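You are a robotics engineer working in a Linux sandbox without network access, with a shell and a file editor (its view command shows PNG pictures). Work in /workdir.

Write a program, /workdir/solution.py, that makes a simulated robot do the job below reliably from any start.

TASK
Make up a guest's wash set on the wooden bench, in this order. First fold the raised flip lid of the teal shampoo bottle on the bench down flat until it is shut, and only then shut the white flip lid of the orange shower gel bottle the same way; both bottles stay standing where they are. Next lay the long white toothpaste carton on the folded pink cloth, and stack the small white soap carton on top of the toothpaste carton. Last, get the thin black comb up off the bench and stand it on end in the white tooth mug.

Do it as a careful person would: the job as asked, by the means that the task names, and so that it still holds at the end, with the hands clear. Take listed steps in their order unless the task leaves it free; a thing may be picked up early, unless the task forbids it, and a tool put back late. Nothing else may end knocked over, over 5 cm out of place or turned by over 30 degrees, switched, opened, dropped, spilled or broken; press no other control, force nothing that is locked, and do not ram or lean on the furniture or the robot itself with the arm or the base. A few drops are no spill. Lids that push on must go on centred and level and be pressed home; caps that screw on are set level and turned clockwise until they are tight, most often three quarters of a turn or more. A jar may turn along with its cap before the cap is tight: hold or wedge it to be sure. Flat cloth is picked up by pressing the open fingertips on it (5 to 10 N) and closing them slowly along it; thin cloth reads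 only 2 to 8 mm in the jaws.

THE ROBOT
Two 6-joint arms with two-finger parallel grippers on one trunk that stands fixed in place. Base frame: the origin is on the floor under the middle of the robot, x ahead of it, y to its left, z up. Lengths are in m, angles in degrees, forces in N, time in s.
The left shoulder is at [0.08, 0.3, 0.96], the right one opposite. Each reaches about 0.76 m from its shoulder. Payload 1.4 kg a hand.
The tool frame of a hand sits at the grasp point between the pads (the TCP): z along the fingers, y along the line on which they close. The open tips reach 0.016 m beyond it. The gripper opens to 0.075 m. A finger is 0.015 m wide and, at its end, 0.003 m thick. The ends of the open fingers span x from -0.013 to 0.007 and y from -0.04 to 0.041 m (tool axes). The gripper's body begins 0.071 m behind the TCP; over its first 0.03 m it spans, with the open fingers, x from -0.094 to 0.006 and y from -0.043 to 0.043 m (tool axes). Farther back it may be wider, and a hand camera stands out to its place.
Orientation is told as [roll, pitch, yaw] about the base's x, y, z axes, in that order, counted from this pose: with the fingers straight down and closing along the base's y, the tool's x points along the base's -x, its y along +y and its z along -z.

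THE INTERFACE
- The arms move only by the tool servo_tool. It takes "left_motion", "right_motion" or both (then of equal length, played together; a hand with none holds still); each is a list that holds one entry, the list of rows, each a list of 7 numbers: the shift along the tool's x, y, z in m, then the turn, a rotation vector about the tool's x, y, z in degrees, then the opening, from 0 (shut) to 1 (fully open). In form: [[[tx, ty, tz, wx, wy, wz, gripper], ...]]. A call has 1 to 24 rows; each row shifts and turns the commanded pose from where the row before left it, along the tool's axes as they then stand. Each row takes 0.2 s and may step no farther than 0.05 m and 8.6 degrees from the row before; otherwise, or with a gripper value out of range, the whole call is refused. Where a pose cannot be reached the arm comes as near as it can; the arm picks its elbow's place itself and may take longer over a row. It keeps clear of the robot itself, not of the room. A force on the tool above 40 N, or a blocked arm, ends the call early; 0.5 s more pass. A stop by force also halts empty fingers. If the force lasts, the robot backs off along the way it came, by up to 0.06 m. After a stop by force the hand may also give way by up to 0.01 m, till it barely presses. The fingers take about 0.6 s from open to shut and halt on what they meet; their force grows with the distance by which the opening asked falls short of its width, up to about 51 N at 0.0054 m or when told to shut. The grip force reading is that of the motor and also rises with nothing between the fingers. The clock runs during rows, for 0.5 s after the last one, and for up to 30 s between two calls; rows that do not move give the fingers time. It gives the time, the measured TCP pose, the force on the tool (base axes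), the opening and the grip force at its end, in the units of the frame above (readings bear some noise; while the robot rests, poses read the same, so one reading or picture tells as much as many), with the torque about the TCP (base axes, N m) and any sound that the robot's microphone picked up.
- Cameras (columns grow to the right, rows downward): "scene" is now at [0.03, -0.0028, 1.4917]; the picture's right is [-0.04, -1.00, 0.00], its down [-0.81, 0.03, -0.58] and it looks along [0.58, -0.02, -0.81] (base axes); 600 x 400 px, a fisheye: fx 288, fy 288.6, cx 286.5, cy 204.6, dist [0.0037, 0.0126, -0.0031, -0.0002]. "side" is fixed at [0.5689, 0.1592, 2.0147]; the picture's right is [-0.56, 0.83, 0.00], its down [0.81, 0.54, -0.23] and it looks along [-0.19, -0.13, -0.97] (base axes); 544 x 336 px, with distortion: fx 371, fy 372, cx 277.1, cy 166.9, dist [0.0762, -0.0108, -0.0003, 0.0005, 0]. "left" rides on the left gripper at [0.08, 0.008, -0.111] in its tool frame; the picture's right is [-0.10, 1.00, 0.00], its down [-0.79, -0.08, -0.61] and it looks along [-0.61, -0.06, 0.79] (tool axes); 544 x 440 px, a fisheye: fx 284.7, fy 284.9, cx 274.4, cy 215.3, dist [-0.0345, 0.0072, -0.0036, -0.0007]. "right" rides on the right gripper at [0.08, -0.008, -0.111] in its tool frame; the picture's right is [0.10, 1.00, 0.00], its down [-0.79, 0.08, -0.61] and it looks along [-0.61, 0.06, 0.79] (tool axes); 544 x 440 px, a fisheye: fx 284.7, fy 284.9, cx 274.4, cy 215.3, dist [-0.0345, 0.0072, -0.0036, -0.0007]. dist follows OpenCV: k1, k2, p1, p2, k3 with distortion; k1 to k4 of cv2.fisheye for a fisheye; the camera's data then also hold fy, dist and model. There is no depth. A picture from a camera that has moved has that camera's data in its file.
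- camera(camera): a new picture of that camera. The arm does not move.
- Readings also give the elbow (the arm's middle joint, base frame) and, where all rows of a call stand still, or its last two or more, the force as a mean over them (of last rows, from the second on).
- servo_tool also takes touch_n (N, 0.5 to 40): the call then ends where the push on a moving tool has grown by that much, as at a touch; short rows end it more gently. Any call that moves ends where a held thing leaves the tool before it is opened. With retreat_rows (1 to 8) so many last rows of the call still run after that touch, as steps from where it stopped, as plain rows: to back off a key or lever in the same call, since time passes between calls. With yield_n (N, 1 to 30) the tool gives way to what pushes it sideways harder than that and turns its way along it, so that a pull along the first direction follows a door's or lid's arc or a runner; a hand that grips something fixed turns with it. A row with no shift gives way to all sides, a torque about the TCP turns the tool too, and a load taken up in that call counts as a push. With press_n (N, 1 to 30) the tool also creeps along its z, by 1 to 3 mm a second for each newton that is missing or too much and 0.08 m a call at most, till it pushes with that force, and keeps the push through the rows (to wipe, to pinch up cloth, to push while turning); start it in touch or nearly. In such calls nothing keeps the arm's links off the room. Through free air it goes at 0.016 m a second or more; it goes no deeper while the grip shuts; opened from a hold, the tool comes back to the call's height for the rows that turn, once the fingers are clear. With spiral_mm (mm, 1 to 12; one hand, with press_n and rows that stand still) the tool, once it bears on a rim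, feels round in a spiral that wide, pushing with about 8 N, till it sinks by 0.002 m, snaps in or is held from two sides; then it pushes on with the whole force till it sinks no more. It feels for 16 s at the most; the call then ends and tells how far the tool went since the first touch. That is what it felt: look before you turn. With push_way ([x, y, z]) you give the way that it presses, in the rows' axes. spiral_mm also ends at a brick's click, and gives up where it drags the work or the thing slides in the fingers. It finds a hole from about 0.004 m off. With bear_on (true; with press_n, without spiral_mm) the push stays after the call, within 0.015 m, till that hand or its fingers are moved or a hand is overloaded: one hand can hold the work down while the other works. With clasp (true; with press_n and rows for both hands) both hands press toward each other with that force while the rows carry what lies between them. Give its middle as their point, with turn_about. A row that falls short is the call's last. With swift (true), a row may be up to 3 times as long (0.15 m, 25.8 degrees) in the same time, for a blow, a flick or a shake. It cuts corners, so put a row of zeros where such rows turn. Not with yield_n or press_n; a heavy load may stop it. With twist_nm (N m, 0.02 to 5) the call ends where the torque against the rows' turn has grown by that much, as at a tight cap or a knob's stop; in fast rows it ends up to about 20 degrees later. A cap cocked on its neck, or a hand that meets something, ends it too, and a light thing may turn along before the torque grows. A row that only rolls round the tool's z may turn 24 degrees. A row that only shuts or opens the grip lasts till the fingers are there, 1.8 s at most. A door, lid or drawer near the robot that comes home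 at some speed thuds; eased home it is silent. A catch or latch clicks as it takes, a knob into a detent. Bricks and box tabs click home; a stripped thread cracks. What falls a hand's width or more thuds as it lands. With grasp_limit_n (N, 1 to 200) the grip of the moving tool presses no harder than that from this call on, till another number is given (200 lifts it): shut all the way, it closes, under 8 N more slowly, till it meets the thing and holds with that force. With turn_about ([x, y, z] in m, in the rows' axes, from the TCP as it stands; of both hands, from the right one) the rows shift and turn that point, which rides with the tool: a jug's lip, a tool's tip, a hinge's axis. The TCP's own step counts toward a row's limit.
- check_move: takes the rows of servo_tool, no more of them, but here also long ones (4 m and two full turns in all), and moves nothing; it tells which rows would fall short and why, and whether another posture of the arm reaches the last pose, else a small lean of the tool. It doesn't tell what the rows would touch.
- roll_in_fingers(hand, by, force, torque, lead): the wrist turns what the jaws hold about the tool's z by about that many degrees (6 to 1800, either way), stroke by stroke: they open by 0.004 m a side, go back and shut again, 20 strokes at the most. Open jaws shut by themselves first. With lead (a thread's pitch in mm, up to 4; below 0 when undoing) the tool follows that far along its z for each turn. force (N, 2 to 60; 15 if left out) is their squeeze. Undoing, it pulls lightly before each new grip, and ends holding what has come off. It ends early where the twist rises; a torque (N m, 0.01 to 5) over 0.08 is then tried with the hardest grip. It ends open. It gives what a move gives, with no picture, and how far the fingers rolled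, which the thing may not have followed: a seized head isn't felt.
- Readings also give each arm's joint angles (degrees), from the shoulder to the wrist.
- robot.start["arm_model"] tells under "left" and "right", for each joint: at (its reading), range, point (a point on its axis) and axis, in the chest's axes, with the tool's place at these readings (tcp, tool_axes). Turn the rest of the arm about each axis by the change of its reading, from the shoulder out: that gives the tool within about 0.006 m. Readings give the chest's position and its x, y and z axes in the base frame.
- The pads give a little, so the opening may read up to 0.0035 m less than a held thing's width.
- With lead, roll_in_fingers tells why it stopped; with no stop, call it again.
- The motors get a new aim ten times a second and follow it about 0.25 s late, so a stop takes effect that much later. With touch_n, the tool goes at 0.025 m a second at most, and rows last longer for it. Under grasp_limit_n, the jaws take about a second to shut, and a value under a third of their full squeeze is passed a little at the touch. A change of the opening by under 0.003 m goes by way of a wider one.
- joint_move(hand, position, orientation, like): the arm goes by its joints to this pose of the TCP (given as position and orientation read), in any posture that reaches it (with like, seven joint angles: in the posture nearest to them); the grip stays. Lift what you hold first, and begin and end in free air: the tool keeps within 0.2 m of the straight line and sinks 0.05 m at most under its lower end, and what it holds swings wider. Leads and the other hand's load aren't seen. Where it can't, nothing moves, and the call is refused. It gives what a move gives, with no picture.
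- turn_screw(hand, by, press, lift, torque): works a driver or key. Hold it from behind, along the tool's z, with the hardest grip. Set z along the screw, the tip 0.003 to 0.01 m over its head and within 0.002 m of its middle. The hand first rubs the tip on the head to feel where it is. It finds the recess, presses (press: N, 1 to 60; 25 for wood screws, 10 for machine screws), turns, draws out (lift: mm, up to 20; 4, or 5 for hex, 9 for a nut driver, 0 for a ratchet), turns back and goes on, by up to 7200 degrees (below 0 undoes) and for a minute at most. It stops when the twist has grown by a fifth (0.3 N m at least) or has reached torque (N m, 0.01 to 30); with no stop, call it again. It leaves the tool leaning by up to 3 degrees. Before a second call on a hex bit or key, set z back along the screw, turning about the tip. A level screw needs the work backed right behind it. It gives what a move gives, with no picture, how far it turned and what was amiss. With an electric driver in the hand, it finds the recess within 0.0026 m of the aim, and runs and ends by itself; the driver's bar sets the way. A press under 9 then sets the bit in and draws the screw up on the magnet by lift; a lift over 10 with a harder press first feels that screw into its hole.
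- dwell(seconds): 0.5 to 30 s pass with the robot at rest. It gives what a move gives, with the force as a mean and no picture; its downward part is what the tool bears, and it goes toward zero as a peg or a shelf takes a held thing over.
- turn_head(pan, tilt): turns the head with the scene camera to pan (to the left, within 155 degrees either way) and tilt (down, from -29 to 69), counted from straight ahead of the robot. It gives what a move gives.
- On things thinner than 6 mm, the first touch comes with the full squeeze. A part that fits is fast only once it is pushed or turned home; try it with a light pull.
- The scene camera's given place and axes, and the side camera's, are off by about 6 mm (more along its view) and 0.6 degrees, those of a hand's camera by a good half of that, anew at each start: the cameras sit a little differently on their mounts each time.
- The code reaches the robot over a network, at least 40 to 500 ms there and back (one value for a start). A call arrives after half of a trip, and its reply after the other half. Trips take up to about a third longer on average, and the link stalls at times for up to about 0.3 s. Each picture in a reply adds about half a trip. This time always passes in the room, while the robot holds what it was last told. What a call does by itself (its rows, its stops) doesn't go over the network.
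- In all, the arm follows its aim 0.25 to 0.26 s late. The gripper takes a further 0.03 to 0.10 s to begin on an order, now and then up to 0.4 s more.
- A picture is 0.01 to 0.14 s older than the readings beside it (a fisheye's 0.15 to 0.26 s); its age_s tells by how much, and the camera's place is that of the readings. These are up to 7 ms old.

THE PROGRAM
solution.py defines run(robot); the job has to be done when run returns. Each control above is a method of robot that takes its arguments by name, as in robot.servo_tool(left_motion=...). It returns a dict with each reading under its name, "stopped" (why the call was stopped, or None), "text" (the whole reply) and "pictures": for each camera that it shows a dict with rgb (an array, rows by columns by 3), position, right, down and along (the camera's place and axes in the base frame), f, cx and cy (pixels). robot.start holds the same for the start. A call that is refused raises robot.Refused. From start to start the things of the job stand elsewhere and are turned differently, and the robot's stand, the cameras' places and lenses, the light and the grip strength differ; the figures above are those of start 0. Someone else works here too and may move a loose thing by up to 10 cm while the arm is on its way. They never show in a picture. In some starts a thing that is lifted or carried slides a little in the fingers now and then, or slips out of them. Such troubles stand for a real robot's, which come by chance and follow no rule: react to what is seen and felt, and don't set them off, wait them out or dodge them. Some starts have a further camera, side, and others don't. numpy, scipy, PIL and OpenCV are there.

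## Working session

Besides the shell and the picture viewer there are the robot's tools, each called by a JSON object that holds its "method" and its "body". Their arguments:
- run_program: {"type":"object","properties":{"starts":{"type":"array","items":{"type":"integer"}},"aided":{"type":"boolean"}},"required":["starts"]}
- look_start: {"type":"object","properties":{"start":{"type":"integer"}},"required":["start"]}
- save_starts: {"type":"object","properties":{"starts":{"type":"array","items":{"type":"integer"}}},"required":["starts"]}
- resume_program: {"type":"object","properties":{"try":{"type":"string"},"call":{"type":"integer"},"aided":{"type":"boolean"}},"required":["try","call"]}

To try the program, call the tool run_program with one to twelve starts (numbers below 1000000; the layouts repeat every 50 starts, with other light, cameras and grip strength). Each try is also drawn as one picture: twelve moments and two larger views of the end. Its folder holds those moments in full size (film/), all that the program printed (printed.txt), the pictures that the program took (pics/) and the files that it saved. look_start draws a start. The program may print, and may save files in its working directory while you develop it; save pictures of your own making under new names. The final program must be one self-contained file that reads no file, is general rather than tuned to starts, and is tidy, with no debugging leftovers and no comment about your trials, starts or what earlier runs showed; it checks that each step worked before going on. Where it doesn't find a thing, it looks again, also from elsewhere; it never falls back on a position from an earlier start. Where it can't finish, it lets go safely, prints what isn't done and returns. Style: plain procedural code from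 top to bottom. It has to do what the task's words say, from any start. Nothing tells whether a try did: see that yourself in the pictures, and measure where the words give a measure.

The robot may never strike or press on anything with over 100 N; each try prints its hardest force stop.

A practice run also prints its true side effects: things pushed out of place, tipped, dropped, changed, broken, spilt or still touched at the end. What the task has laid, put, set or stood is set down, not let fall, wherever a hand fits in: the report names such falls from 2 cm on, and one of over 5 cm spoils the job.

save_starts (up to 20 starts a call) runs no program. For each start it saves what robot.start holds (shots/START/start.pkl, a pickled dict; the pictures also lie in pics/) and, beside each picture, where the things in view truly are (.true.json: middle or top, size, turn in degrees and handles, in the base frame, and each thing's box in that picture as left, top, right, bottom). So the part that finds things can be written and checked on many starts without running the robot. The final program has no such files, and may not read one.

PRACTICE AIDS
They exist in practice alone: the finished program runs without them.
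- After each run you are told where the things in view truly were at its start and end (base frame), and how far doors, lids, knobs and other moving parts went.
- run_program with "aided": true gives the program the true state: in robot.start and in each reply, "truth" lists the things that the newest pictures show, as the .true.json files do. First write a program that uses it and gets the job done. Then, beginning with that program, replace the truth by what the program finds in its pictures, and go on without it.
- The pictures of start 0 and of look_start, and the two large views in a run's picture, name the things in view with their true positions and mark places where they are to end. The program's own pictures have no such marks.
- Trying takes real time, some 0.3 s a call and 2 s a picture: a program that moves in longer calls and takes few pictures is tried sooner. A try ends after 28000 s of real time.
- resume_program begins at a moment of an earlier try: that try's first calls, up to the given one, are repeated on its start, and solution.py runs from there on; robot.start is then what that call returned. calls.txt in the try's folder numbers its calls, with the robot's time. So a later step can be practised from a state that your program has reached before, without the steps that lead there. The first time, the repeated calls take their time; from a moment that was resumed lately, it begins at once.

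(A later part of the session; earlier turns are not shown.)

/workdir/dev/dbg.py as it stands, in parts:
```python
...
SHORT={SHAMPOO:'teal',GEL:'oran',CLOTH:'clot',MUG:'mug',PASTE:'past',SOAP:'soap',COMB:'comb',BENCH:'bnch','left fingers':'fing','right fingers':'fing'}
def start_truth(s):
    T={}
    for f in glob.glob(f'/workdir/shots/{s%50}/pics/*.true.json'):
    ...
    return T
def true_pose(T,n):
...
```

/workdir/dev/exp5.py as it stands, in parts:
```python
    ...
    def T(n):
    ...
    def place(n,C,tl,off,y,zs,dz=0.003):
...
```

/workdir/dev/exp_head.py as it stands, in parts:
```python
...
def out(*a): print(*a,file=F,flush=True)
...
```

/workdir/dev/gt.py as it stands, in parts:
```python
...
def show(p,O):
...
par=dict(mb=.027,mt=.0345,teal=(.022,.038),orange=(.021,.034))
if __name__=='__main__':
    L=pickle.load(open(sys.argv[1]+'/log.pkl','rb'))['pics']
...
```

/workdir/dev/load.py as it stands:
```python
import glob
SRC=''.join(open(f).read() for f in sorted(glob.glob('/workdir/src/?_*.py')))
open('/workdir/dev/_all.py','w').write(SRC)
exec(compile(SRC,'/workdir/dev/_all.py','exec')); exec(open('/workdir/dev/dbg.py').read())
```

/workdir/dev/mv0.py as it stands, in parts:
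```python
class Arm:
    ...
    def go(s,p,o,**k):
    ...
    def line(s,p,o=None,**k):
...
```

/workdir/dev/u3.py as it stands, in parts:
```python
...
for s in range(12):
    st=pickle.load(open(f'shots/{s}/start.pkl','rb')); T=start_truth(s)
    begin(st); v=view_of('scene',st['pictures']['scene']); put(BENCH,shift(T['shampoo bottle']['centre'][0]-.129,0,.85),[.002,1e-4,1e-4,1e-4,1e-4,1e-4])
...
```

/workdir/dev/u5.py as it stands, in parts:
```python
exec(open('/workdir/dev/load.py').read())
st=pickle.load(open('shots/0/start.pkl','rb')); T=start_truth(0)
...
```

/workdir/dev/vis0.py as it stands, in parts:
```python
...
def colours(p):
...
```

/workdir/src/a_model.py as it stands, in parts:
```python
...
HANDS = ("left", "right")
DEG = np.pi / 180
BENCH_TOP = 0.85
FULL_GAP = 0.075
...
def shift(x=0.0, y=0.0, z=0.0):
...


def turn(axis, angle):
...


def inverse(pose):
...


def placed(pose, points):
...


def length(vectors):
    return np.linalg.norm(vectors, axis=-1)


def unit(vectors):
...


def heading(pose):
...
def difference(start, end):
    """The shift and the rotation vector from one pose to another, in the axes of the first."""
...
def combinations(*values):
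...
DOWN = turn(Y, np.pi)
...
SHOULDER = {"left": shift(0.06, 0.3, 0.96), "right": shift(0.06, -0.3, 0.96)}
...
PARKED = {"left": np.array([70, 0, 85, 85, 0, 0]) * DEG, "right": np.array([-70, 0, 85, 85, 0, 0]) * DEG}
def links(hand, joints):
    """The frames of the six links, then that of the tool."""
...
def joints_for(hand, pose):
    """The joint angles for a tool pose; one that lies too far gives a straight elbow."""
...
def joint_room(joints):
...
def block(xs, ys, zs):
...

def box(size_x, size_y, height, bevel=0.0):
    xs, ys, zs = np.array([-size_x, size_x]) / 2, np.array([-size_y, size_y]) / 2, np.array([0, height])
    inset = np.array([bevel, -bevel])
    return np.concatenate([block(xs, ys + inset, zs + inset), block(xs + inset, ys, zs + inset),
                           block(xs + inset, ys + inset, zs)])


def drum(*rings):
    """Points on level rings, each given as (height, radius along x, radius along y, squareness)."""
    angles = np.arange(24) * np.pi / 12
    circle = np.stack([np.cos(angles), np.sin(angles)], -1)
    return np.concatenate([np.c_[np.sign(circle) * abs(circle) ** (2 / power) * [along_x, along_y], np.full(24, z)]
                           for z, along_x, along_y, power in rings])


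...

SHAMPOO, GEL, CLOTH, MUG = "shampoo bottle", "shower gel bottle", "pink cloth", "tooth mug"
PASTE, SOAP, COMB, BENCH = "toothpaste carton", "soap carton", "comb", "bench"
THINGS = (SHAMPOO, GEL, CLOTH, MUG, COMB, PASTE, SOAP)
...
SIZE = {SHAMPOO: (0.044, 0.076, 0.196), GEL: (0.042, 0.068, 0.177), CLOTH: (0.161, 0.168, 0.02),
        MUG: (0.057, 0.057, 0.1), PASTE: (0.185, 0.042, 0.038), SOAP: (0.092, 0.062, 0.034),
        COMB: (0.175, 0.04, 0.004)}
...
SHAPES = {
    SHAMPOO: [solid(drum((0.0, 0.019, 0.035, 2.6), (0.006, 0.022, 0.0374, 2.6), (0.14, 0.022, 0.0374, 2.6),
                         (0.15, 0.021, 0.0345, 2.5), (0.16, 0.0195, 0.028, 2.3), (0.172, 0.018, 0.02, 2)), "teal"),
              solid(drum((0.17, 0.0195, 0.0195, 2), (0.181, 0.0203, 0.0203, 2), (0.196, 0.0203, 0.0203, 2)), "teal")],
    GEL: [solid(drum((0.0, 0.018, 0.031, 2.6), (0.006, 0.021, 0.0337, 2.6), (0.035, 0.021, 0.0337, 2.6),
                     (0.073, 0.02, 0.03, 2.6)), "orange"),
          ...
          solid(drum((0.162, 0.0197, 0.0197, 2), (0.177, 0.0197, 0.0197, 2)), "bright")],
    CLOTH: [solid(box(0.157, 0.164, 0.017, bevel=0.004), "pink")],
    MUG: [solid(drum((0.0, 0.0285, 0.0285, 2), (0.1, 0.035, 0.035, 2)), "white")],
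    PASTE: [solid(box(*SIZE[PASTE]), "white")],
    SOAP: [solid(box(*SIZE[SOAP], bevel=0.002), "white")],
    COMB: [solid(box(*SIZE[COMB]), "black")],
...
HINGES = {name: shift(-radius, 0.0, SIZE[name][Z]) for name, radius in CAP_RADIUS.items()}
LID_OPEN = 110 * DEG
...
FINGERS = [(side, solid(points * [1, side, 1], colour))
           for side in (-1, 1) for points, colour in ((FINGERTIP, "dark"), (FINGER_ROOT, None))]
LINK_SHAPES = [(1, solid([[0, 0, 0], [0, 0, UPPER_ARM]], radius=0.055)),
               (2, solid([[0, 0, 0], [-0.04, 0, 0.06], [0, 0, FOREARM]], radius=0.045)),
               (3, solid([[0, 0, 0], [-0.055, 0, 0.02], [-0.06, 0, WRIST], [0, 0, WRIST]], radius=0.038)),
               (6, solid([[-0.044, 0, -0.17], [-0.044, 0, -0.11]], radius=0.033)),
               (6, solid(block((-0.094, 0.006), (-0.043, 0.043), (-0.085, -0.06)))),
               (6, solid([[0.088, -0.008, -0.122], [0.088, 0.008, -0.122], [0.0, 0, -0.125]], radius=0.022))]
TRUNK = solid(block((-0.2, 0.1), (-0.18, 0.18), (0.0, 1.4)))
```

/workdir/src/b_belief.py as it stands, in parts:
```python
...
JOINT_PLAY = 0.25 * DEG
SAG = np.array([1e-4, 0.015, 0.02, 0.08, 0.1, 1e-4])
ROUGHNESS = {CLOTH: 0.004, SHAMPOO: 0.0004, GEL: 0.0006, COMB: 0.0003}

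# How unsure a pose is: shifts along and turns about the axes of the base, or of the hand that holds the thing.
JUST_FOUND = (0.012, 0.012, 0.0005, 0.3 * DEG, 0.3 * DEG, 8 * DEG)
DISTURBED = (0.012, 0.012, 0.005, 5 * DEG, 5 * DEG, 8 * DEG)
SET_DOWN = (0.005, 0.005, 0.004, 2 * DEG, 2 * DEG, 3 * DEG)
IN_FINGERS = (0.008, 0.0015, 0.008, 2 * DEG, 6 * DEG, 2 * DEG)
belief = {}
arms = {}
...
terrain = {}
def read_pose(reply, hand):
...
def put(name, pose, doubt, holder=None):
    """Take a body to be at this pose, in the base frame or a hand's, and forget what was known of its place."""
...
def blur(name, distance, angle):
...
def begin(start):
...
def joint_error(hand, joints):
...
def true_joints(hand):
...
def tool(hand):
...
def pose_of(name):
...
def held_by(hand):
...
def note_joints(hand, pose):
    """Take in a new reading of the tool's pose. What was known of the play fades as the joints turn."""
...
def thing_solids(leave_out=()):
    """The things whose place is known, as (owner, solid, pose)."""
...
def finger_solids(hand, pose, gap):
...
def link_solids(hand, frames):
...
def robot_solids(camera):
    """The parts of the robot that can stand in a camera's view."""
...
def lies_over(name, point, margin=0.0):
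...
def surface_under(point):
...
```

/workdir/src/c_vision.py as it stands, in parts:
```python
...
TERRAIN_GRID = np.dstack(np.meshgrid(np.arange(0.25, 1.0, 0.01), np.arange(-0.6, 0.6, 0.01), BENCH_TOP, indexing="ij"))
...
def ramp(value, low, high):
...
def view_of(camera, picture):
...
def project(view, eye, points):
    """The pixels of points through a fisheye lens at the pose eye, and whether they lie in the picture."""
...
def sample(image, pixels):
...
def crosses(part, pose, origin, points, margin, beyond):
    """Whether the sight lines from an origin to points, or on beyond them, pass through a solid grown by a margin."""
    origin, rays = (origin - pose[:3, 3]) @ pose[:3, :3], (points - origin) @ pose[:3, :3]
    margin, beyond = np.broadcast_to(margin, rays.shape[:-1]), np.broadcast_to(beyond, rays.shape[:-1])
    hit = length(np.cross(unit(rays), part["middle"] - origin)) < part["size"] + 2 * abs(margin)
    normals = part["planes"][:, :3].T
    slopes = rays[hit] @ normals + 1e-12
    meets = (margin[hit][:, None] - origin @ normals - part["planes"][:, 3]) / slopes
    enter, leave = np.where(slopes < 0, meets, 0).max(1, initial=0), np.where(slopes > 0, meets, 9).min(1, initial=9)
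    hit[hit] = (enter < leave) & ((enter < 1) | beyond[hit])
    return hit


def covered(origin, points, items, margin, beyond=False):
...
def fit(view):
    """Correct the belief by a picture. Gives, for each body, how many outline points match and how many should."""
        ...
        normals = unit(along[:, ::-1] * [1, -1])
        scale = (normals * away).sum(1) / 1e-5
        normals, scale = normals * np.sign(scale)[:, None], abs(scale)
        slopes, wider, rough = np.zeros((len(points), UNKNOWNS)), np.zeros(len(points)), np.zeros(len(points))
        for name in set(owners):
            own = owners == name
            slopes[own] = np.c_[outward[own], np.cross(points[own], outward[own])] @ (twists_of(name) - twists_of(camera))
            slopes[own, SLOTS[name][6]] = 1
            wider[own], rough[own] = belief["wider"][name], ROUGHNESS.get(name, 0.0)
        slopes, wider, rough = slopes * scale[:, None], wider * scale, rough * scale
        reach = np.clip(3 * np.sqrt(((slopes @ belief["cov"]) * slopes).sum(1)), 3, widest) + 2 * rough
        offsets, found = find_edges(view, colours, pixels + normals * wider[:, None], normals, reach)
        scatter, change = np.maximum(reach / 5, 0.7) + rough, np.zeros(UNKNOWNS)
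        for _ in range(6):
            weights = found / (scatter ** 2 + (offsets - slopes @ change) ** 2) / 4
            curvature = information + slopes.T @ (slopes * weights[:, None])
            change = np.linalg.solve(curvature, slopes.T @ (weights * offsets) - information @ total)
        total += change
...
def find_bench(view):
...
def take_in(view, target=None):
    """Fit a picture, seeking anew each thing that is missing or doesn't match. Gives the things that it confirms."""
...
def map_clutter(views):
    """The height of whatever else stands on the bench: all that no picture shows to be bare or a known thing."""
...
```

View /workdir/view/a.png

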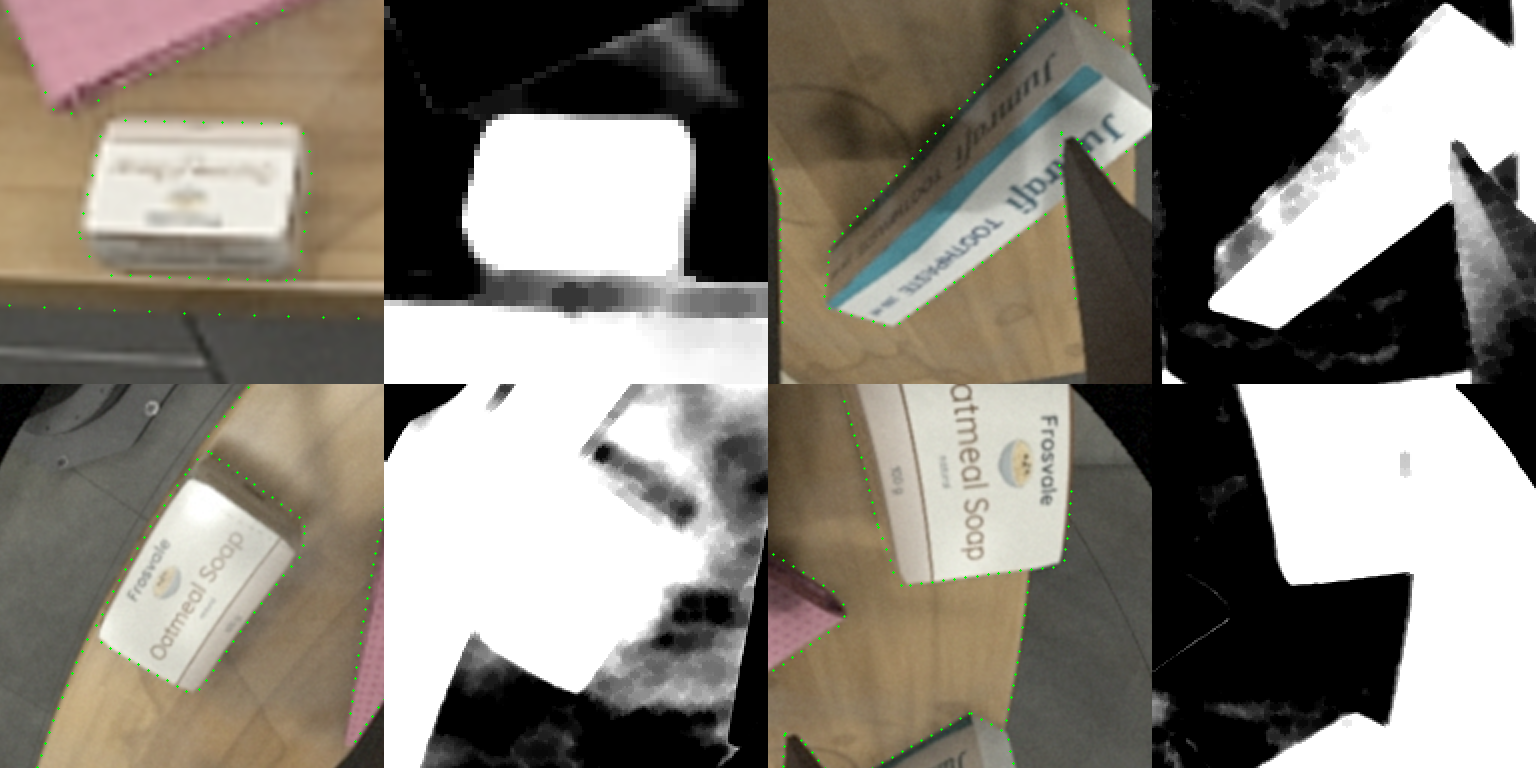

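```bash
cd /workdir/src; python - <<'EOF'
p='a_model.py'; s=open(p).read()
a=s.index('def box('); b=s.index('def drum(')
s=s[:a]+'''def box(size_x, size_y, height, corner=0.0):
    xs, ys, inset = np.array([-size_x, size_x]) / 2, np.array([-size_y, size_y]) / 2, np.array([corner, -corner])
    return np.concatenate([block(xs, ys + inset, (0, height)), block(xs + inset, ys, (0, height))])


'''+s[b:]
s=s.replace('box(0.157, 0.164, 0.017, bevel=0.004)','box(0.156, 0.163, 0.017)').replace('box(*SIZE[SOAP], bevel=0.002)','box(0.0905, 0.0605, 0.0335, corner=0.003)')
open(p,'w').write(s)
p='c_vision.py'; s=open(p).read()
s=s.replace('''            wider[own], rough[own] = belief["wider"][name], ROUGHNESS.get(name, 0.0)
''','''            at_foot = placed(inverse(pose_of(name)), points[own])[:, Z] < 0.004
            wider[own] = belief["wider"][name]
            rough[own] = ROUGHNESS.get(name, 0.0) + SHADED_FOOT * (at_foot & (colours[own] == "white"))
''')
s=s.replace('''    hit = length(np.cross(unit(rays), part["middle"] - origin)) < part["size"] + 2 * abs(margin)
''','''    middle = part["middle"] - origin
    hit = middle @ middle - (unit(rays) @ middle) ** 2 < (part["size"] + 2 * abs(margin)) ** 2
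''')
open(p,'w').write(s)
p='a_model.py'; s=open(p).read()
s=s.replace('return np.linalg.norm(vectors, axis=-1)','return np.sqrt(np.einsum("...i,...i", vectors, vectors))')
open(p,'w').write(s)
p='b_belief.py'; s=open(p).read()
s=s.replace('COMB: 0.0003}\n','COMB: 0.0003}\nSHADED_FOOT = 0.0012\n').replace('[1e-4, 0.015, 0.02, 0.08, 0.1, 1e-4]','[1e-4, 0.015, 0.02, 0.08, 0.15, 1e-4]')
open(p,'w').write(s)
EOF
cat > d_plan.py <<'EOF'
# ---------------------------------------------------------------- choosing poses and paths

def clearance(hand, joints, gap, load=None, touch=()):
    """How far an arm, with a load (name, pose in the hand), keeps from everything.

    The fingers and the load may come up against the bodies named in touch."""
    frames, carried = links(hand, joints), load[0] if load else None
    parts = [(part, pose, False) for _, part, pose in link_solids(hand, frames)[1:]]
    parts += [(part, pose, True) for _, part, pose in finger_solids(hand, frames[-1], gap)]
    parts += [(part, frames[-1] @ load[1], True) for part in (SHAPES[carried] if load else [])]
    points = np.concatenate([placed(pose, part["skin"]) for part, pose, _ in parts], -2)
    radius = np.concatenate([np.full(len(part["skin"]), part["radius"]) for part, _, _ in parts])
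    working = np.concatenate([np.full(len(part["skin"]), works) for part, _, works in parts])
    cells = np.clip(np.round((points[..., :2] - TERRAIN_GRID[0, 0, :2]) / 0.01).astype(int), 0,
                    np.array(terrain["height"].shape) - 1)
    clutter = terrain["height"][cells[..., X], cells[..., Y]]
    room = np.where(working & (clutter == 0) & (BENCH in touch), 1.0, points[..., Z] - BENCH_TOP - clutter)
    other = HANDS[hand == "left"]
    obstacles = thing_solids((carried,)) + link_solids(other, links(other, true_joints(other)))
    for owner, part, pose in obstacles + [("trunk", TRUNK, shift())]:
        near = length(points - placed(pose, part["middle"][None])) < part["size"] + 0.06 + radius
        near &= ~(working & (owner in touch))
        room[near] = np.minimum(room[near], distance_to(part, pose, points[near]))
    return (room - radius).min(-1)


def distance_to(part, pose, points):
    return (placed(inverse(pose), points) @ part["planes"][:, :3].T + part["planes"][:, 3]).max(-1)


def strain(joints):
    """The cost of a posture near the joints' limits or with a nearly straight elbow."""
    room = joint_room(joints)
    return np.where(room > 4 * DEG, 2 * ramp(room, 14 * DEG, 4 * DEG) + 2 * ramp(joints[..., 2], 45 * DEG, 22 * DEG), np.inf)


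def easiest(hand, routes, costs, gap, load=None, touch=(), least=0.004, ample=0.025):
    """Of some routes, each a row of tool poses, the one that costs least with its strain and tightness: (cost, index)."""
    joints = joints_for(hand, routes)
    costs = costs + strain(joints).max(-1)
    best = (np.inf, None)
    for batch in np.array_split(np.argsort(costs), len(costs) // 12 + 1):
        batch = batch[costs[batch] < best[0] - 0.2]
        if not len(batch):
            break
        room = clearance(hand, joints[batch], gap, load, touch).min(-1)
        totals = np.where(room > least, costs[batch] + 4 * ramp(room, ample, least) ** 2, np.inf)
        if totals.min() < best[0]:
            best = (totals.min(), batch[totals.argmin()])
    return best


def joint_line(hand, start, end, distance, angle):
    """Postures evenly spaced from after start up to end, no farther apart at the tool than a distance and an angle."""
    tools = links(hand, np.linspace(start, end, 9))[-1]
    shifts, turns = difference(tools[:-1], tools[1:])
    count = int(8 * max(length(shifts).max() / distance, length(turns).max() / angle)) + 1
    return np.linspace(start, end, count + 1)[1:]


def free_path(hand, goal, gap, load, room):
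    """Waypoints from where the arm is to a posture, keeping room from everything wherever the two ends allow."""
    start = true_joints(hand)
    ends = clearance(hand, np.array([start, goal]), gap, load)
    tools = links(hand, np.array([start, goal]))[-1]
    inward = unit((SHOULDER[hand] - tools)[:, :3, 3] * [1, 1, 0])
    ways = [[]]
    for up, back in combinations((0.02, 0.04, 0.07, 0.11, 0.16), (0.0, 0.04, 0.1)).T:
        first, last = joints_for(hand, shift(*(back * inward + [0, 0, up]).T) @ tools)
        ways += [[first], [last], [first, last]]
    random = np.random.default_rng(0)
    for spread in np.linspace(0.1, 0.6, 200):
        vias = ways[random.integers(1, 46)]
        ways.append(vias[:len(vias) - 1] + [(start + goal) / 2 + random.normal(0, spread, 6)] + vias[-1:])
    paths = [np.array([start] + vias + [goal]) for vias in ways if all(joint_room(via) > 3 * DEG for via in vias)]
    paths.sort(key=lambda path: length(np.diff(path, axis=0)).sum() + 4 * links(hand, path)[-1][:, Z, 3].max())
    best = (-np.inf, None)
    for path in paths:
        steps = np.concatenate([joint_line(hand, a, b, 0.015, 5 * DEG) for a, b in zip(path, path[1:])])
        gone = np.arange(1, len(steps) + 1)
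        wanted = np.minimum(room, np.minimum(ends[0] + 0.002 * gone, ends[1] + 0.002 * (len(steps) - gone)) - 0.004)
        spare = (clearance(hand, steps, gap, load) - wanted).min()
        if spare >= 0:
            return path[1:]
        if spare > best[0]:
            best = (spare, path[1:])
    if best[0] < -room / 2:
        raise RuntimeError("no clear path")
    return best[1]


def backed_off(poses, distance):
    """Tool poses drawn back along the fingers and upward."""
    return shift(*np.moveaxis(distance * unit([0, 0, 0.6] - poses[..., :3, Z]), -1, 0)) @ poses


def grips(name):
    """Ways to grip a thing across its width, in its own frame: (open hand, hand once it has squared the thing, cost).

    The hand may lean about the closing line, and come in skewed or rolled where it can't reach otherwise."""
    if name == COMB:
        side, back, lean, skew, roll = combinations((0, 180), (-0.05, -0.06, -0.07), (-32, -25, -15, -5, 5),
                                                    (-24, -12, 0, 12, 24), (0,))
        cost, tips = abs(back + 0.06) / 0.02 + ((lean + 22) / 20) ** 2, 0.0
    else:
        backs = (0, 0.015, 0.03, 0.045, 0.06, 0.075) if name == PASTE else (0, 0.01, 0.02, 0.03)
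        side, back, lean, skew, roll = combinations((0, 180), backs, (-15, 0, 10, 20, 28, 35, 42, 48),
                                                    (-24, -12, 0, 12, 24), (-24, -16, -8, 0, 8, 16, 24))
        cost, tips = (back / SIZE[name][X] / 0.22) ** 2 + ((lean - 20) / 25) ** 2, 0.009

    def hand_at(skewed, rolled):
        turned = turn(Z, (side + skewed) * DEG) @ turn(X, rolled * DEG) @ turn(Y, -lean * DEG) @ DOWN
        lowest = np.min([placed(pose, part["skin"])[..., Z].min(-1)
                         for _, part, pose in finger_solids("", turned, OPEN_GAP[name])], 0)
        return shift(-back * np.cos(side * DEG), 0, tips * (1 - abs(rolled) / 40) - lowest) @ turned

    opened, squared = hand_at(skew, roll), hand_at(0, 0)
    approach = np.stack([backed_off(opened, distance) for distance in (0, 0.01, 0.02, 0.03)], 1)
    spare = np.min([distance_to(SHAPES[name][0], shift(), placed(pose, part["skin"])).min((1, 2))
                    for _, part, pose in finger_solids("", approach, OPEN_GAP[name])], 0)
    fits = spare > 0.003
    return opened[fits], squared[fits], (cost + abs(skew) / 8 + abs(roll) / 4 + 3 * ramp(spare, 0.006, 0.003))[fits]


OPEN_GAP = {PASTE: FULL_GAP, SOAP: FULL_GAP, COMB: 0.058}
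GRIPS = {name: grips(name) for name in OPEN_GAP}
NEAR = {PASTE: 0.04, SOAP: 0.04, COMB: 0.018}
LIFT = 0.03


def pick_routes(hand, name, grasps):
    """For each grasp: where to look from, where to look again, the grasp, and the lift."""
    inward = unit((SHOULDER[hand] - grasps)[..., :3, 3] * [1, 1, 0])
    hover = shift(*np.moveaxis(0.015 * inward, -1, 0)) @ backed_off(grasps, 0.08)
    return np.stack([hover, backed_off(grasps, NEAR[name]), grasps, shift(z=LIFT) @ grasps], -3)


def goals(hand, name):
    """Where a thing is to go: (its poses, their costs, what it will touch there)."""
    if name == COMB:
        yaw, end, lean = combinations(np.arange(0, 360, 10), (-1, 1), (-8, 0, 8))
        upright = turn(Z, yaw * DEG) @ turn(Y, (lean - 90) * DEG) @ shift(x=SIZE[COMB][X] / 2) @ turn(Z, (1 - end) * 90 * DEG)
        poses = shift(*pose_of(MUG)[:2, 3], BENCH_TOP + 0.007) @ upright
        poses = shift(*(-0.05 * poses[:, :3, X] * end[:, None] * [1, 1, 0]).T) @ poses
        return np.concatenate([poses, poses @ turn(X, np.pi)]), np.tile(abs(lean) / 5, 2), (MUG, BENCH)
    base = pose_of(CLOTH if name == PASTE else PASTE)
    middle = placed(base, np.array([[0, 0, SIZE[CLOTH if name == PASTE else PASTE][Z]]]))[0]
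    inward = unit((SHOULDER[hand][:3, 3] - middle) * [1, 1, 0])
    yaw, nearer = combinations(np.arange(0, 360, 10) * DEG, (0, 0.01, 0.02, 0.03))
    if name == PASTE:
        off_line = np.sin(heading(base) + yaw - np.arctan2(inward[Y], inward[X]))
        costs, touch = 0.4 * abs(np.cos(2 * yaw)) + 2 * off_line ** 2, (CLOTH,)
    else:
        inward = base[:3, X] * np.sign(base[:3, X] @ inward)
        costs, touch = 3 * abs(np.sin(yaw)), (PASTE,)
    return shift(*(middle + nearer[:, None] * inward).T) @ turn(Z, heading(base) + yaw), costs + (nearer / 0.015) ** 2, touch


def spare_places(name, near):
    """Bare places on the bench near a point, where a thing can be put down: (poses, costs, what it will touch)."""
    marks = np.arange(-0.18, 0.19, 0.03)
    x, y, yaw = combinations(near[X] + marks, near[Y] + marks, np.arange(0, 360, 20) * DEG)
    poses = shift(x, y, BENCH_TOP) @ turn(Z, yaw)
    on_bench = placed(inverse(pose_of(BENCH)) @ poses, box(*SIZE[name]))[..., X].min(-1) > 0.015
    keep = on_bench & (abs(y) < 0.55)
    return poses[keep], np.hypot(x - near[X], y - near[Y])[keep] / 0.06, (BENCH,)


def place_routes(name, poses, in_hand):
    """For each pose of the thing: the tool above it, half way down, there, and drawn back."""
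    there = poses @ inverse(in_hand)
    standing = abs(poses[..., Z, X]) > 0.5
    up = np.where(standing[..., None], 0.118 * poses[..., :3, X] * np.sign(poses[..., Z, X])[..., None], [0, 0, LIFT])
    away = np.where(standing[..., None, None], there @ shift(z=-0.07), backed_off(there, 0.07))
    return np.stack([shift(*np.moveaxis(share * up, -1, 0)) @ there for share in (1, 0.5, 0)] + [away], -3)


def plan_place(hand, name, in_hand, places):
    poses, costs, touch = places
    routes = place_routes(name, poses, in_hand)
    return easiest(hand, routes, costs, OPEN_GAP[name] if name == COMB else FULL_GAP, (name, in_hand), touch, least=0.008)


def onward_costs(hand, name):
    """For each grip, what it costs to bring the thing to its goal with it."""
    squared, which = np.unique(GRIPS[name][1].round(6), axis=0, return_inverse=True)
    places = goals(hand, name)
    return np.array([plan_place(hand, name, inverse(grip), places)[0] for grip in squared])[which.ravel()]


def plan_pick(hand, name, pose, onward):
    """The best grip on a thing at a pose: (cost, index of the grip)."""
    opened, _, costs = GRIPS[name]
    actual, belief["pose"][name] = belief["pose"][name], pose
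    touch = (name, BENCH) if surface_under(pose[:3, 3]) == BENCH_TOP else (name, BENCH, CLOTH)
    best = easiest(hand, pick_routes(hand, name, pose @ opened), costs + onward, OPEN_GAP[name], touch=touch, ample=0.018)
    belief["pose"][name] = actual
    return best


def plan_viewpoint(hand, point, bearing, twist=0.0, room=0.035):
    """A tool pose from which the hand's camera sees a point clear of the fingers, looking about along a bearing."""
    aside = (-28, 28) if held_by(hand) else (0,)
    way, down, distance, roll, pan = combinations(np.arange(-90, 91, 15), (25, 35, 45, 55, 65), (0.22, 0.27, 0.32, 0.38),
                                                  (-40, -20, 0, 20, 40), aside)
    facing = shift(*point) @ turn(Z, bearing + way * DEG) @ turn(Y, (90 + down) * DEG) @ turn(Z, (90 + roll) * DEG)
    eyes = facing @ shift(z=-distance) @ turn(Y, pan * DEG) @ turn(X, -12 * DEG)
    standing = [item for item in thing_solids() if length(item[2][:2, 3] - point[:2]) > 0.05]
    costs = abs(way) / 30 + abs(down - 45) / 20 + abs(distance - 0.28) / 0.08 + abs(roll - twist) / 30
    costs += 10 * covered(point, eyes[:, :3, 3], standing, 0.02)
    routes, name = (eyes @ inverse(belief["pose"][hand]))[:, None], held_by(hand)
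    index = easiest(hand, routes, costs, FULL_GAP, name and (name, belief["pose"][name]), least=room, ample=room + 0.02)[1]
    return None if index is None else routes[index, 0]


EOF
cat > e_move.py <<'EOF'
# ---------------------------------------------------------------- moving and looking

FRICTION = np.array([0.15, 0.4, 0.45, 0.35, 0.42, 0.38]) * DEG
PAD = np.array([[0.0, 0.0, 0.016]])


def send(robot, hand, rows, **options):
    reply = robot.servo_tool(**{hand + "_motion": [rows]}, **options)
    note_joints(hand, read_pose(reply, hand))
    arms[hand]["gap"] = reply[hand + "_finger_gap"]
    if reply["stopped"]:
        arms[hand].update(aim=arms[hand]["joints"], way=np.zeros(6))
        raise RuntimeError(reply["stopped"])
    return reply


def follow(robot, hand, path, pressing=False):
    """Go through true postures. The aims lead by the joints' friction and by the droop seen after the last free move."""
    arm = arms[hand]
    wanted = path - joint_error(hand, path)
    last_step = wanted[-1] - (wanted[-2] if len(path) > 1 else arm["joints"])
    arm["way"] = np.where(abs(last_step) > 0.08 * DEG, np.sign(last_step), arm["way"])
    stops = np.vstack([arm["aim"], wanted + arm["droop"] + FRICTION * arm["way"]])
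    pace = 0.7 if held_by(hand) else 1.0
    aims = [stops[:1]] + [joint_line(hand, a, b, 0.04 * pace, 7 * DEG * pace) for a, b in zip(stops, stops[1:])]
    tools = links(hand, np.concatenate(aims + [stops[-1:]]))[-1]
    shifts, turns = difference(tools[:-1], tools[1:])
    rows = np.c_[shifts, turns / DEG, np.full(len(shifts), arm["opening"])].tolist()
    heard = [send(robot, hand, rows[i:i + 24]).get("heard") for i in range(0, len(rows), 24)]
    arm["aim"] = stops[-1]
    if not pressing:
        arm["droop"] = arm["aim"] - arm["joints"] - FRICTION * arm["way"]
        if abs(arm["droop"]).max() > 6 * DEG:
            arm.update(aim=arm["joints"], droop=np.zeros(6), way=np.zeros(6))
            raise RuntimeError("the arm fell short")
    return heard


def glide(robot, hand, goal, pressing=False):
    """Move the tool along a straight line."""
    start = tool(hand)
    offset, rotation = difference(start, goal)
    count = int(max(length(offset) / 0.015, length(rotation) / (4 * DEG))) + 1
    shares = np.arange(1, count + 1)[:, None] / count
    steps = shift(*(shares * offset).T)
    steps[:, :3, :3] = Rotation.from_rotvec(shares * rotation).as_matrix()
    path = joints_for(hand, start @ steps)
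    if joint_room(path[-1]) < 0:
        raise RuntimeError("out of reach")
    return follow(robot, hand, path, pressing)


def off_by(hand, goal, point=PAD):
    return (placed(tool(hand), point) - placed(goal, point))[0]


def settle(robot, hand, goal, point=PAD):
    """Glide to a pose and take out what is left, as it shows at a point of the tool."""
    for _ in range(3):
        if length(off_by(hand, goal, point)) > 0.002 or length(difference(tool(hand), goal)[1]) > 0.8 * DEG:
            glide(robot, hand, goal)


def travel(robot, hand, goal, room=0.02):
    """Go to a posture by a clear path."""
    name = held_by(hand)
    gap = max(arms[hand]["gap"], arms[hand]["opening"] * FULL_GAP)
    if abs(goal - true_joints(hand)).max() > 1.5 * DEG:
        follow(robot, hand, free_path(hand, goal, gap, name and (name, belief["pose"][name]), room))


def set_fingers(robot, hand, gap, force=30):
    arms[hand]["opening"] = gap / FULL_GAP
    send(robot, hand, [[0, 0, 0, 0, 0, 0, gap / FULL_GAP]] * 2, grasp_limit_n=force)


def bear_down(robot, hand, goal, depths):
    """Aim ever deeper under a pose, till the tool stays behind because it bears on something."""
    for depth in depths:
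        glide(robot, hand, shift(z=-depth) @ goal, pressing=True)
        if off_by(hand, goal)[Z] + depth > 0.004:
            return True
    return False


def look(robot, camera, target=None):
    view = view_of(camera, robot.camera(camera=camera)["pictures"][camera])
    if BENCH not in belief["pose"]:
        find_bench(view)
    view["seen"] = take_in(view, target)
    return view


def bearing_of(hand, point):
    return np.arctan2(*(point - SHOULDER[hand][:3, 3])[1::-1])


def look_at(robot, hand, point, aside=0.0, twist=0.0, room=0.035, target=None):
    """Bring a hand's camera to see a point. Gives the view, or None if there is no such place."""
    goal = plan_viewpoint(hand, point, bearing_of(hand, point) + aside * DEG, twist, room)
    if goal is None:
        return None
    travel(robot, hand, joints_for(hand, goal), room)
    return look(robot, hand, target)


def park(robot, hand):
    travel(robot, hand, PARKED[hand])


def nearer_hand(point):
    return HANDS[int(point[Y] < 0.05)]


def find(robot, names):
    """See from above where things are; look from elsewhere for those of them that don't show."""
    wanted = set(names) - look(robot, "scene", names[0])["seen"]
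    for name in wanted - belief["missing"]:
        point = pose_of(name)[:3, 3]
        view = look_at(robot, nearer_hand(point), point, target=name)
        park(robot, nearer_hand(point))
        wanted -= view["seen"] if view else set()
    for pan, tilt in ((25, 45), (-25, 55), (0, 50)) if wanted else ():
        robot.turn_head(pan=pan, tilt=tilt)
        wanted -= look(robot, "scene")["seen"]
    for y, aside in itertools.product((0.35, -0.3, 0.15, -0.1), (-30, 30)):
        if wanted:
            point = np.array([pose_of(BENCH)[X, 3] + 0.14, y, BENCH_TOP])
            view = look_at(robot, nearer_hand(point), point, aside)
            park(robot, nearer_hand(point))
            wanted -= view["seen"] if view else set()
    if wanted:
        raise RuntimeError("can't find the " + " or the ".join(sorted(wanted)))


def survey(robot):
    """Clear the head's view, find the things, and learn each arm's errors from a few looks at them."""
    robot.turn_head(pan=0, tilt=50)
    for hand in HANDS:
        glide(robot, hand, shift(z=0.1) @ tool(hand))
        follow(robot, hand, PARKED[hand][None])
    views = []

    def keep(view):
        if view and view["seen"]:
            views.append((view, pose_of(view["camera"]), robot_solids(view["camera"])))
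            map_clutter(views)

    keep(look(robot, "scene"))
    for hand, names in (("left", (SOAP, CLOTH, PASTE)), ("right", (SHAMPOO, COMB, MUG))):
        for name, aside, twist, room in zip(names, (0, 25, -25), (0, -35, 35), (0.06, 0.045, 0.035)):
            if name not in belief["missing"]:
                keep(look_at(robot, hand, pose_of(name)[:3, 3] + [0, 0, 0.03], aside, twist, room))
        park(robot, hand)


EOF
cat > f_task.py <<'EOF'
# ---------------------------------------------------------------- the lids

LID_GAP = 0.01
LID_PUSHER = shift(0.003, 0.0, 0.016)
# Where the fingertips go, as (forward, up) from the hinge: to look, to the raised lid, over, and onto the lid.
LID_LOOK = (-0.06, 0.06)
LID_SWEEP = ((-0.05, 0.028), (-0.02, 0.028), (-0.01, 0.031), (0.0, 0.033), (0.01, 0.032), (0.02, 0.027),
             (0.027, 0.02), (0.03, 0.014))
LID_CLEAR = (0.025, 0.04)


def lid_poses(name, turned, marks):
    forward, up = np.array(marks, float).T
    return pose_of(name) @ HINGES[name] @ shift(forward, 0, up) @ turned[..., None, :, :] @ inverse(LID_PUSHER)


def plan_lid(name):
    """The hand and its orientation, in the bottle's frame, for folding a lid down."""
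    yaw, lean = combinations(np.arange(-40, 41, 10), (50, 55, 60, 65, 70, 75))
    turned = turn(Z, yaw * DEG) @ turn(Y, -lean * DEG) @ DOWN
    routes = lid_poses(name, turned, (LID_LOOK, LID_SWEEP[0], LID_SWEEP[-1], LID_CLEAR))
    (_, index), hand = min(((easiest(hand, routes, abs(yaw) / 15 + abs(lean - 65) / 10, LID_GAP, touch=(name,)), hand)
                            for hand in HANDS), key=lambda plan: plan[0][0])
    if index is None:
        raise RuntimeError("can't reach the lid")
    return hand, turned[index]


def lid_looks_shut(view, name):
    """Whether a picture fits better with the lid down than raised; the belief takes the better one."""
    before, trials = copy.deepcopy(belief), []
    for angle in (LID_OPEN, 0.0):
        belief.update(copy.deepcopy(before))
        belief["lid"][name] = angle
        matched, expected = fit(view)[name]
        trials.append((matched - 0.5 * expected, copy.deepcopy(belief)))
    belief.update(max(trials, key=lambda trial: trial[0])[1])
    return trials[1][0] > max(trials[0][0], 0)


def shut_lid(robot, name):
    find(robot, (name,))
    hand, turned = plan_lid(name)
    set_fingers(robot, hand, LID_GAP)
    travel(robot, hand, joints_for(hand, lid_poses(name, turned, [LID_LOOK])[0]))
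    if name not in look(robot, hand, name)["seen"]:
        raise RuntimeError("the bottle isn't where it was")
    settle(robot, hand, lid_poses(name, turned, LID_SWEEP[:1])[0])
    if name not in look(robot, hand, name)["seen"]:
        raise RuntimeError("the bottle isn't where it was")
    sweep = lid_poses(name, turned, LID_SWEEP)
    settle(robot, hand, sweep[0])
    clicked, pressed = "click" in follow(robot, hand, joints_for(hand, sweep[1:]), pressing=True), False
    for depth in np.arange(0.004, 0.04, 0.004):
        if not clicked and not pressed:
            clicked = "click" in glide(robot, hand, shift(z=-depth) @ sweep[-1], pressing=True)
            pressed = off_by(hand, sweep[-1])[Z] + depth > 0.02
    for pose in lid_poses(name, turned, (LID_CLEAR, LID_LOOK)):
        glide(robot, hand, pose)
    blur(name, 0.001, 0.2 * DEG)
    shut = lid_looks_shut(view_of(hand, robot.camera(camera=hand)["pictures"][hand]), name)
    park(robot, hand)
    return shut and (clicked or pressed)


# ---------------------------------------------------------------- picking up and setting down

def plan_transfer(name):
    """How to move a thing: (hand, grip, None) straight to its goal, or (hand, grip, pose) to a handier place first."""
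    pose, onward = pose_of(name), {hand: onward_costs(hand, name) for hand in HANDS}
    cost, grip, hand = min((plan_pick(hand, name, pose, onward[hand]) + (hand,) for hand in HANDS), key=lambda plan: plan[0])
    if grip is not None:
        return hand, grip, None
    cost, grip, hand = min((plan_pick(hand, name, pose, 0.0) + (hand,) for hand in HANDS), key=lambda plan: plan[0])
    if grip is None:
        raise RuntimeError("can't reach the " + name)
    in_hand = inverse(GRIPS[name][1][grip])
    poses, costs, touch = spare_places(name, pose[:3, 3])
    next_costs = [(GRIPS[name][2] + onward[taker])[GRIPS[name][2] < 3] for taker in HANDS]
    simple = GRIPS[name][0][GRIPS[name][2] < 3]
    reachable = np.isfinite(strain(joints_for(hand, place_routes(name, poses, in_hand))).max(-1))
    poses, costs = poses[reachable], costs[reachable]
    costs = costs + np.min([(strain(joints_for(taker, backed_off(poses[:, None] @ simple, 0.05))) + extra).min(-1)
                            for taker, extra in zip(HANDS, next_costs)], 0)
    best = (np.inf, None)
    for _ in range(25):
        cost, index = plan_place(hand, name, in_hand, (poses, costs, touch))
        if index is None or cost > best[0] - 1:
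            break
        again = min(plan_pick(taker, name, poses[index], onward[taker])[0] for taker in HANDS)
        best = min(best, (cost + again / 2, poses[index]), key=lambda plan: plan[0])
        costs[index] = np.inf
    if best[1] is None:
        raise RuntimeError("no place to take a new grip on the " + name)
    return hand, grip, best[1]


def moved_since(name, pose):
    corners = box(*SIZE[name])
    return length(placed(pose_of(name), corners) - placed(pose, corners)).max()


def pick_up(robot, name):
    """Come near a thing, looking again on the way, grip it and lift it. Gives the hand and the place planned for it."""
    hand = None
    for _ in range(4):
        planned, last_hand = pose_of(name).copy(), hand
        hand, grip, stopover = plan_transfer(name)
        if last_hand not in (None, hand):
            park(robot, last_hand)
        opened, squared = GRIPS[name][0][grip], GRIPS[name][1][grip]
        set_fingers(robot, hand, OPEN_GAP[name])
        travel(robot, hand, joints_for(hand, pick_routes(hand, name, planned @ opened)[0]))
        if name not in look(robot, hand, name)["seen"]:
            raise RuntimeError("the " + name + " isn't where it was")
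        if moved_since(name, planned) > 0.012:
            continue
        settle(robot, hand, pick_routes(hand, name, pose_of(name) @ opened)[1])
        if name in look(robot, hand, name)["seen"] and moved_since(name, planned) < 0.016:
            break
        glide(robot, hand, backed_off(tool(hand), 0.04))
    else:
        raise RuntimeError("the " + name + " can't be made out from near")
    _, near, grasp, _ = pick_routes(hand, name, pose_of(name) @ opened)
    settle(robot, hand, near)
    if name == COMB:
        glide(robot, hand, backed_off(grasp, 0.008))
        bear_down(robot, hand, grasp, (0.007, 0.011, 0.015))
    else:
        glide(robot, hand, backed_off(grasp, 0.018), pressing=True)
        glide(robot, hand, grasp, pressing=True)
        if length(off_by(hand, grasp)) > 0.012:
            raise RuntimeError("the fingers came down on something")
    set_fingers(robot, hand, 0.0)
    belief["handled"].add(name)
    if abs(arms[hand]["gap"] - SIZE[name][Y]) > 0.007:
        raise RuntimeError("missed the " + name)
    put(name, inverse(squared), IN_FINGERS, hand)
    glide(robot, hand, shift(z=LIFT) @ grasp)
    settle(robot, hand, shift(z=LIFT) @ grasp)
    check_hold(robot, hand, name)
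    return hand, stopover


def check_hold(robot, hand, name):
    if abs(arms[hand]["gap"] - SIZE[name][Y]) > 0.007:
        raise RuntimeError("lost the " + name)
    return look(robot, hand)["seen"]


def set_down(robot, hand, name, places):
    """Carry the held thing to the best of the places that a function gives, lower it till it rests, and let go."""
    for _ in range(4):
        index = plan_place(hand, name, belief["pose"][name], places())[1]
        if index is None:
            raise RuntimeError("can't set the " + name + " down as it is held")
        planned = place_routes(name, places()[0][index], belief["pose"][name])[0]
        travel(robot, hand, joints_for(hand, planned))
        look(robot, "scene")
        check_hold(robot, hand, name)
        if belief["missing"] & set(places()[2]):
            raise RuntimeError("the place for the " + name + " isn't where it was")
        goal = places()[0][index]
        above, half_way, there, away = place_routes(name, goal, belief["pose"][name])
        if length(difference(planned, above)[0]) < 0.012 and length(difference(planned, above)[1]) < 5 * DEG:
            break
    else:
        raise RuntimeError("the " + name + " won't keep still")
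    corners = placed(goal, box(*SIZE[name]))
    foot = placed(inverse(there), corners[np.argsort(corners[:, Z])[:8]].mean(0)[None])
    settle(robot, hand, above, foot)
    if name == COMB:
        for share in (0.25, 0.45, 0.7):
            step = shift(*(share * (there - above)[:3, 3])) @ above
            glide(robot, hand, step, pressing=True)
            if off_by(hand, step)[Z] > 0.012:
                glide(robot, hand, above)
                raise RuntimeError("the comb caught on the mug")
    else:
        settle(robot, hand, half_way, foot)
    if not bear_down(robot, hand, there, (0.0, 0.005, 0.01, 0.015, 0.02, 0.025)):
        raise RuntimeError("nothing bears the " + name)
    let_go(robot, hand, name)
    glide(robot, hand, tool(hand) @ inverse(there) @ away)


def let_go(robot, hand, name):
    put(name, pose_of(name), SET_DOWN)
    set_fingers(robot, hand, FULL_GAP)


def transfer(robot, name, onto):
    """Bring a thing to its goal, by way of a new grip where needed. Gives the hand that set it down there."""
    for _ in range(3):
        find(robot, (name, onto))
        hand, stopover = pick_up(robot, name)
        if stopover is None:
            set_down(robot, hand, name, lambda: goals(hand, name))
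            return hand
        poses, _, touch = spare_places(name, stopover[:3, 3])
        offsets, turns = difference(stopover, poses)
        places = (np.r_[stopover[None], poses], np.r_[0, 1 + length(offsets) / 0.02 + length(turns) / 0.2], touch)
        set_down(robot, hand, name, lambda: places)
        look(robot, hand, name)
        park(robot, hand)
    raise RuntimeError("found no grip that brings the " + name + " to its place")


def rests_on(name, base):
    """Whether a thing lies level on another, well inside its edges."""
    pose = pose_of(name)
    height = placed(inverse(pose_of(base)), pose[None, :3, 3])[0, Z]
    return lies_over(base, pose[:3, 3], -0.2 * SIZE[base][Y]) and abs(height - SIZE[base][Z]) < 0.014 and pose[Z, Z] > 0.98


def lay_carton(robot, name):
    base = CLOTH if name == PASTE else PASTE
    hand = transfer(robot, name, base)
    look(robot, hand, name)
    park(robot, hand)
    find(robot, (name, CLOTH))
    return rests_on(PASTE, CLOTH) and rests_on(name, base)


def comb_in_mug(view):
    """Whether something dark crosses the mug's white mouth."""
    marks, eye = np.arange(-0.026, 0.027, 0.001), pose_of(view["camera"])
    mouth = block(marks, marks, (SIZE[MUG][Z],))
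    points = placed(pose_of(MUG), mouth[length(mouth[:, :2]) < 0.026])
    pixels, clear = project(view, eye, points)
    clear &= ~covered(eye[:3, 3], points, thing_solids((MUG, COMB)) + robot_solids(view["camera"]), 0.004)
    light = sample(view["maps"]["light"], pixels[None])[0][clear]
    return clear.mean() > 0.7 and np.mean(light < np.percentile(light, 85) - 0.6) > 0.06


def stand_comb(robot, name):
    hand = transfer(robot, name, MUG)
    park(robot, hand)
    del belief["pose"][COMB], belief["holder"][COMB]
    belief["missing"].add(COMB)
    if comb_in_mug(look(robot, "scene", MUG)):
        return True
    view = look_at(robot, hand, pose_of(MUG)[:3, 3] + [0, 0, 0.1], room=0.09)
    park(robot, hand)
    return bool(view) and comb_in_mug(view)


# ---------------------------------------------------------------- the job

def clear_hands(robot):
    """After a trouble: put down what is held, open the hands and take them out of the way."""
    for hand in HANDS:
        name = held_by(hand)
        if name:
            set_fingers(robot, hand, 0.0)
        if name and arms[hand]["gap"] > 0.02:
            places = spare_places(name, pose_of(name)[:3, 3])
            set_down(robot, hand, name, lambda: places)
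        elif name:
            pose = pose_of(name)
            put(name, shift(*pose[:2, 3], surface_under(pose[:3, 3])) @ turn(Z, heading(pose)), DISTURBED)
            belief["missing"].add(name)
        if abs(true_joints(hand) - PARKED[hand]).max() > 5 * DEG:
            if arms[hand]["opening"] == 0:
                set_fingers(robot, hand, FULL_GAP if name != COMB else OPEN_GAP[COMB])
            routes = np.stack([backed_off(tool(hand), 0.05), tool(hand) @ shift(z=-0.05), shift(z=0.03) @ tool(hand)])
            index = easiest(hand, routes[:, None], np.arange(3.0), arms[hand]["gap"], least=-0.01)[1]
            if index is not None:
                glide(robot, hand, routes[index])
            park(robot, hand)


STEPS = (("shut the shampoo bottle's lid", shut_lid, SHAMPOO),
         ("shut the shower gel bottle's lid", shut_lid, GEL),
         ("lay the toothpaste carton on the cloth", lay_carton, PASTE),
         ("stack the soap carton on the toothpaste carton", lay_carton, SOAP),
         ("stand the comb in the mug", stand_comb, COMB))


def attempt(robot, action, *arguments):
    try:
        return action(robot, *arguments)
    except (RuntimeError, robot.Refused) as trouble:
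        print("Trouble:", trouble)
        return False


def run(robot):
    begin(robot.start)
    attempt(robot, survey)
    for number, (_, action, name) in enumerate(STEPS):
        for _ in range(6):
            if attempt(robot, action, name):
                break
            attempt(robot, clear_hands)
        else:
            print("Not done:", "; ".join(text for text, _, _ in STEPS[number:]))
            return
    print("The wash set is made up.")
EOF
cd /workdir; cat > dev/u6.py <<'EOF'
exec(open('/workdir/dev/load.py').read())
print({n:len(g[0]) for n,g in GRIPS.items()},[len(p['skin']) for _,p in LINK_SHAPES+FINGERS])
def desc(n,g):
    o=GRIPS[n][0][g]; sq=GRIPS[n][1][g]; r=Rotation.from_matrix((o@DOWN)[:3,:3]).as_euler('ZXY',degrees=True)
    return 'x%.0f yaw%.0f roll%.0f lean%.0f'%(o[0,3]*1000,r[0],r[1],-r[2])
def setup(s):
    st=pickle.load(open(f'shots/{s}/start.pkl','rb')); T=start_truth(s); begin(st)
    put(BENCH,shift(T['shampoo bottle']['centre'][0]-.129,0,.85),JUST_FOUND)
    for n in THINGS: put(n,true_pose(T,n),JUST_FOUND)
    for h in HANDS: arms[h]['joints']=PARKED[h].copy()
def job(s):
    setup(s); out=[]; t0=time.process_time()
    for n in(SHAMPOO,GEL):
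        h,R=plan_lid(n); out.append(h[0]+'%.0f,%.0f'%tuple(Rotation.from_matrix((R@DOWN)[:3,:3]).as_euler('ZXY',degrees=True)[[0,2]]*[1,-1])); belief['lid'][n]=0
    for n in(PASTE,SOAP,COMB):
        for k in range(3):
            try: h,g,stop=plan_transfer(n)
            except RuntimeError as e: out.append('FAIL %s'%e); break
            ih=inverse(GRIPS[n][1][g]); rt=pick_routes(h,n,pose_of(n)@GRIPS[n][0][g]); c1=plan_pick(h,n,pose_of(n),np.where(np.arange(len(GRIPS[n][0]))==g,0,np.inf))[0]
            pl=goals(h,n) if stop is None else (stop[None],np.zeros(1),(BENCH,)); c,i=plan_place(h,n,ih,pl)
            try:
                p0=free_path(h,joints_for(h,rt[0]),OPEN_GAP[n],None,.02); arms[h]['joints']=joints_for(h,rt[3]); pr=place_routes(n,pl[0][i],ih)
                p1=free_path(h,joints_for(h,pr[0]),.04,(n,ih),.02); put(n,pl[0][i],JUST_FOUND); arms[h]['joints']=joints_for(h,pr[3]); p2=free_path(h,PARKED[h],.075,None,.02); pp='%d%d%d'%(len(p0),len(p1),len(p2))
            except RuntimeError as e: pp='NOPATH'; put(n,pl[0][i],JUST_FOUND)
            arms[h]['joints']=PARKED[h].copy()
            out.append('%s %s %s c%.1f+%.1f %s%s'%(SHORT[n],h[0],desc(n,g),c1,c,pp,'' if stop is None else ' STOP(%.2f %.2f %.0f)'%(*stop[:2,3],heading(stop)/DEG)))
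            if stop is None: break
    print(s,'%.0fs'%(time.process_time()-t0),' | '.join(out),flush=True)
if __name__=='__main__':
    for s in map(int,sys.argv[1:]): job(s)
EOF
export OPENBLAS_NUM_THREADS=1; python dev/u6.py 0 1 12 25
```

```text
{'toothpaste carton': 2964, 'soap carton': 348, 'comb': 94} [18, 30, 22, 6, 92, 9, 18, 32, 18, 32]
0 2s r20,65 | l-40,65 | past l x0 yaw-0 roll0 lean28 c0.1+0.4 111 | soap l x0 yaw180 roll0 lean28 c0.2+0.5 121 | comb r x60 yaw-0 roll0 lean-15 c0.1+0.0 131
1 1s r-0,60 | r-0,60 | past l x-60 yaw-0 roll0 lean48 c3.4+1.6 111 | soap l x30 yaw180 roll0 lean48 c3.5+5.8 131 | FAIL can't reach the comb
12 1s r-0,60 | r30,65 | past l x30 yaw-168 roll24 lean48 c10.7+1.0 121 | soap l x20 yaw180 roll0 lean48 c2.9+1.9 131 | comb r x-70 yaw168 roll0 lean-32 c3.5+0.0 221
25 2s r10,65 | r40,65 | past l x0 yaw-0 roll0 lean28 c0.1+0.8 121 | soap l x0 yaw180 roll0 lean35 c0.9+0.0 121 | FAIL can't reach the comb
```

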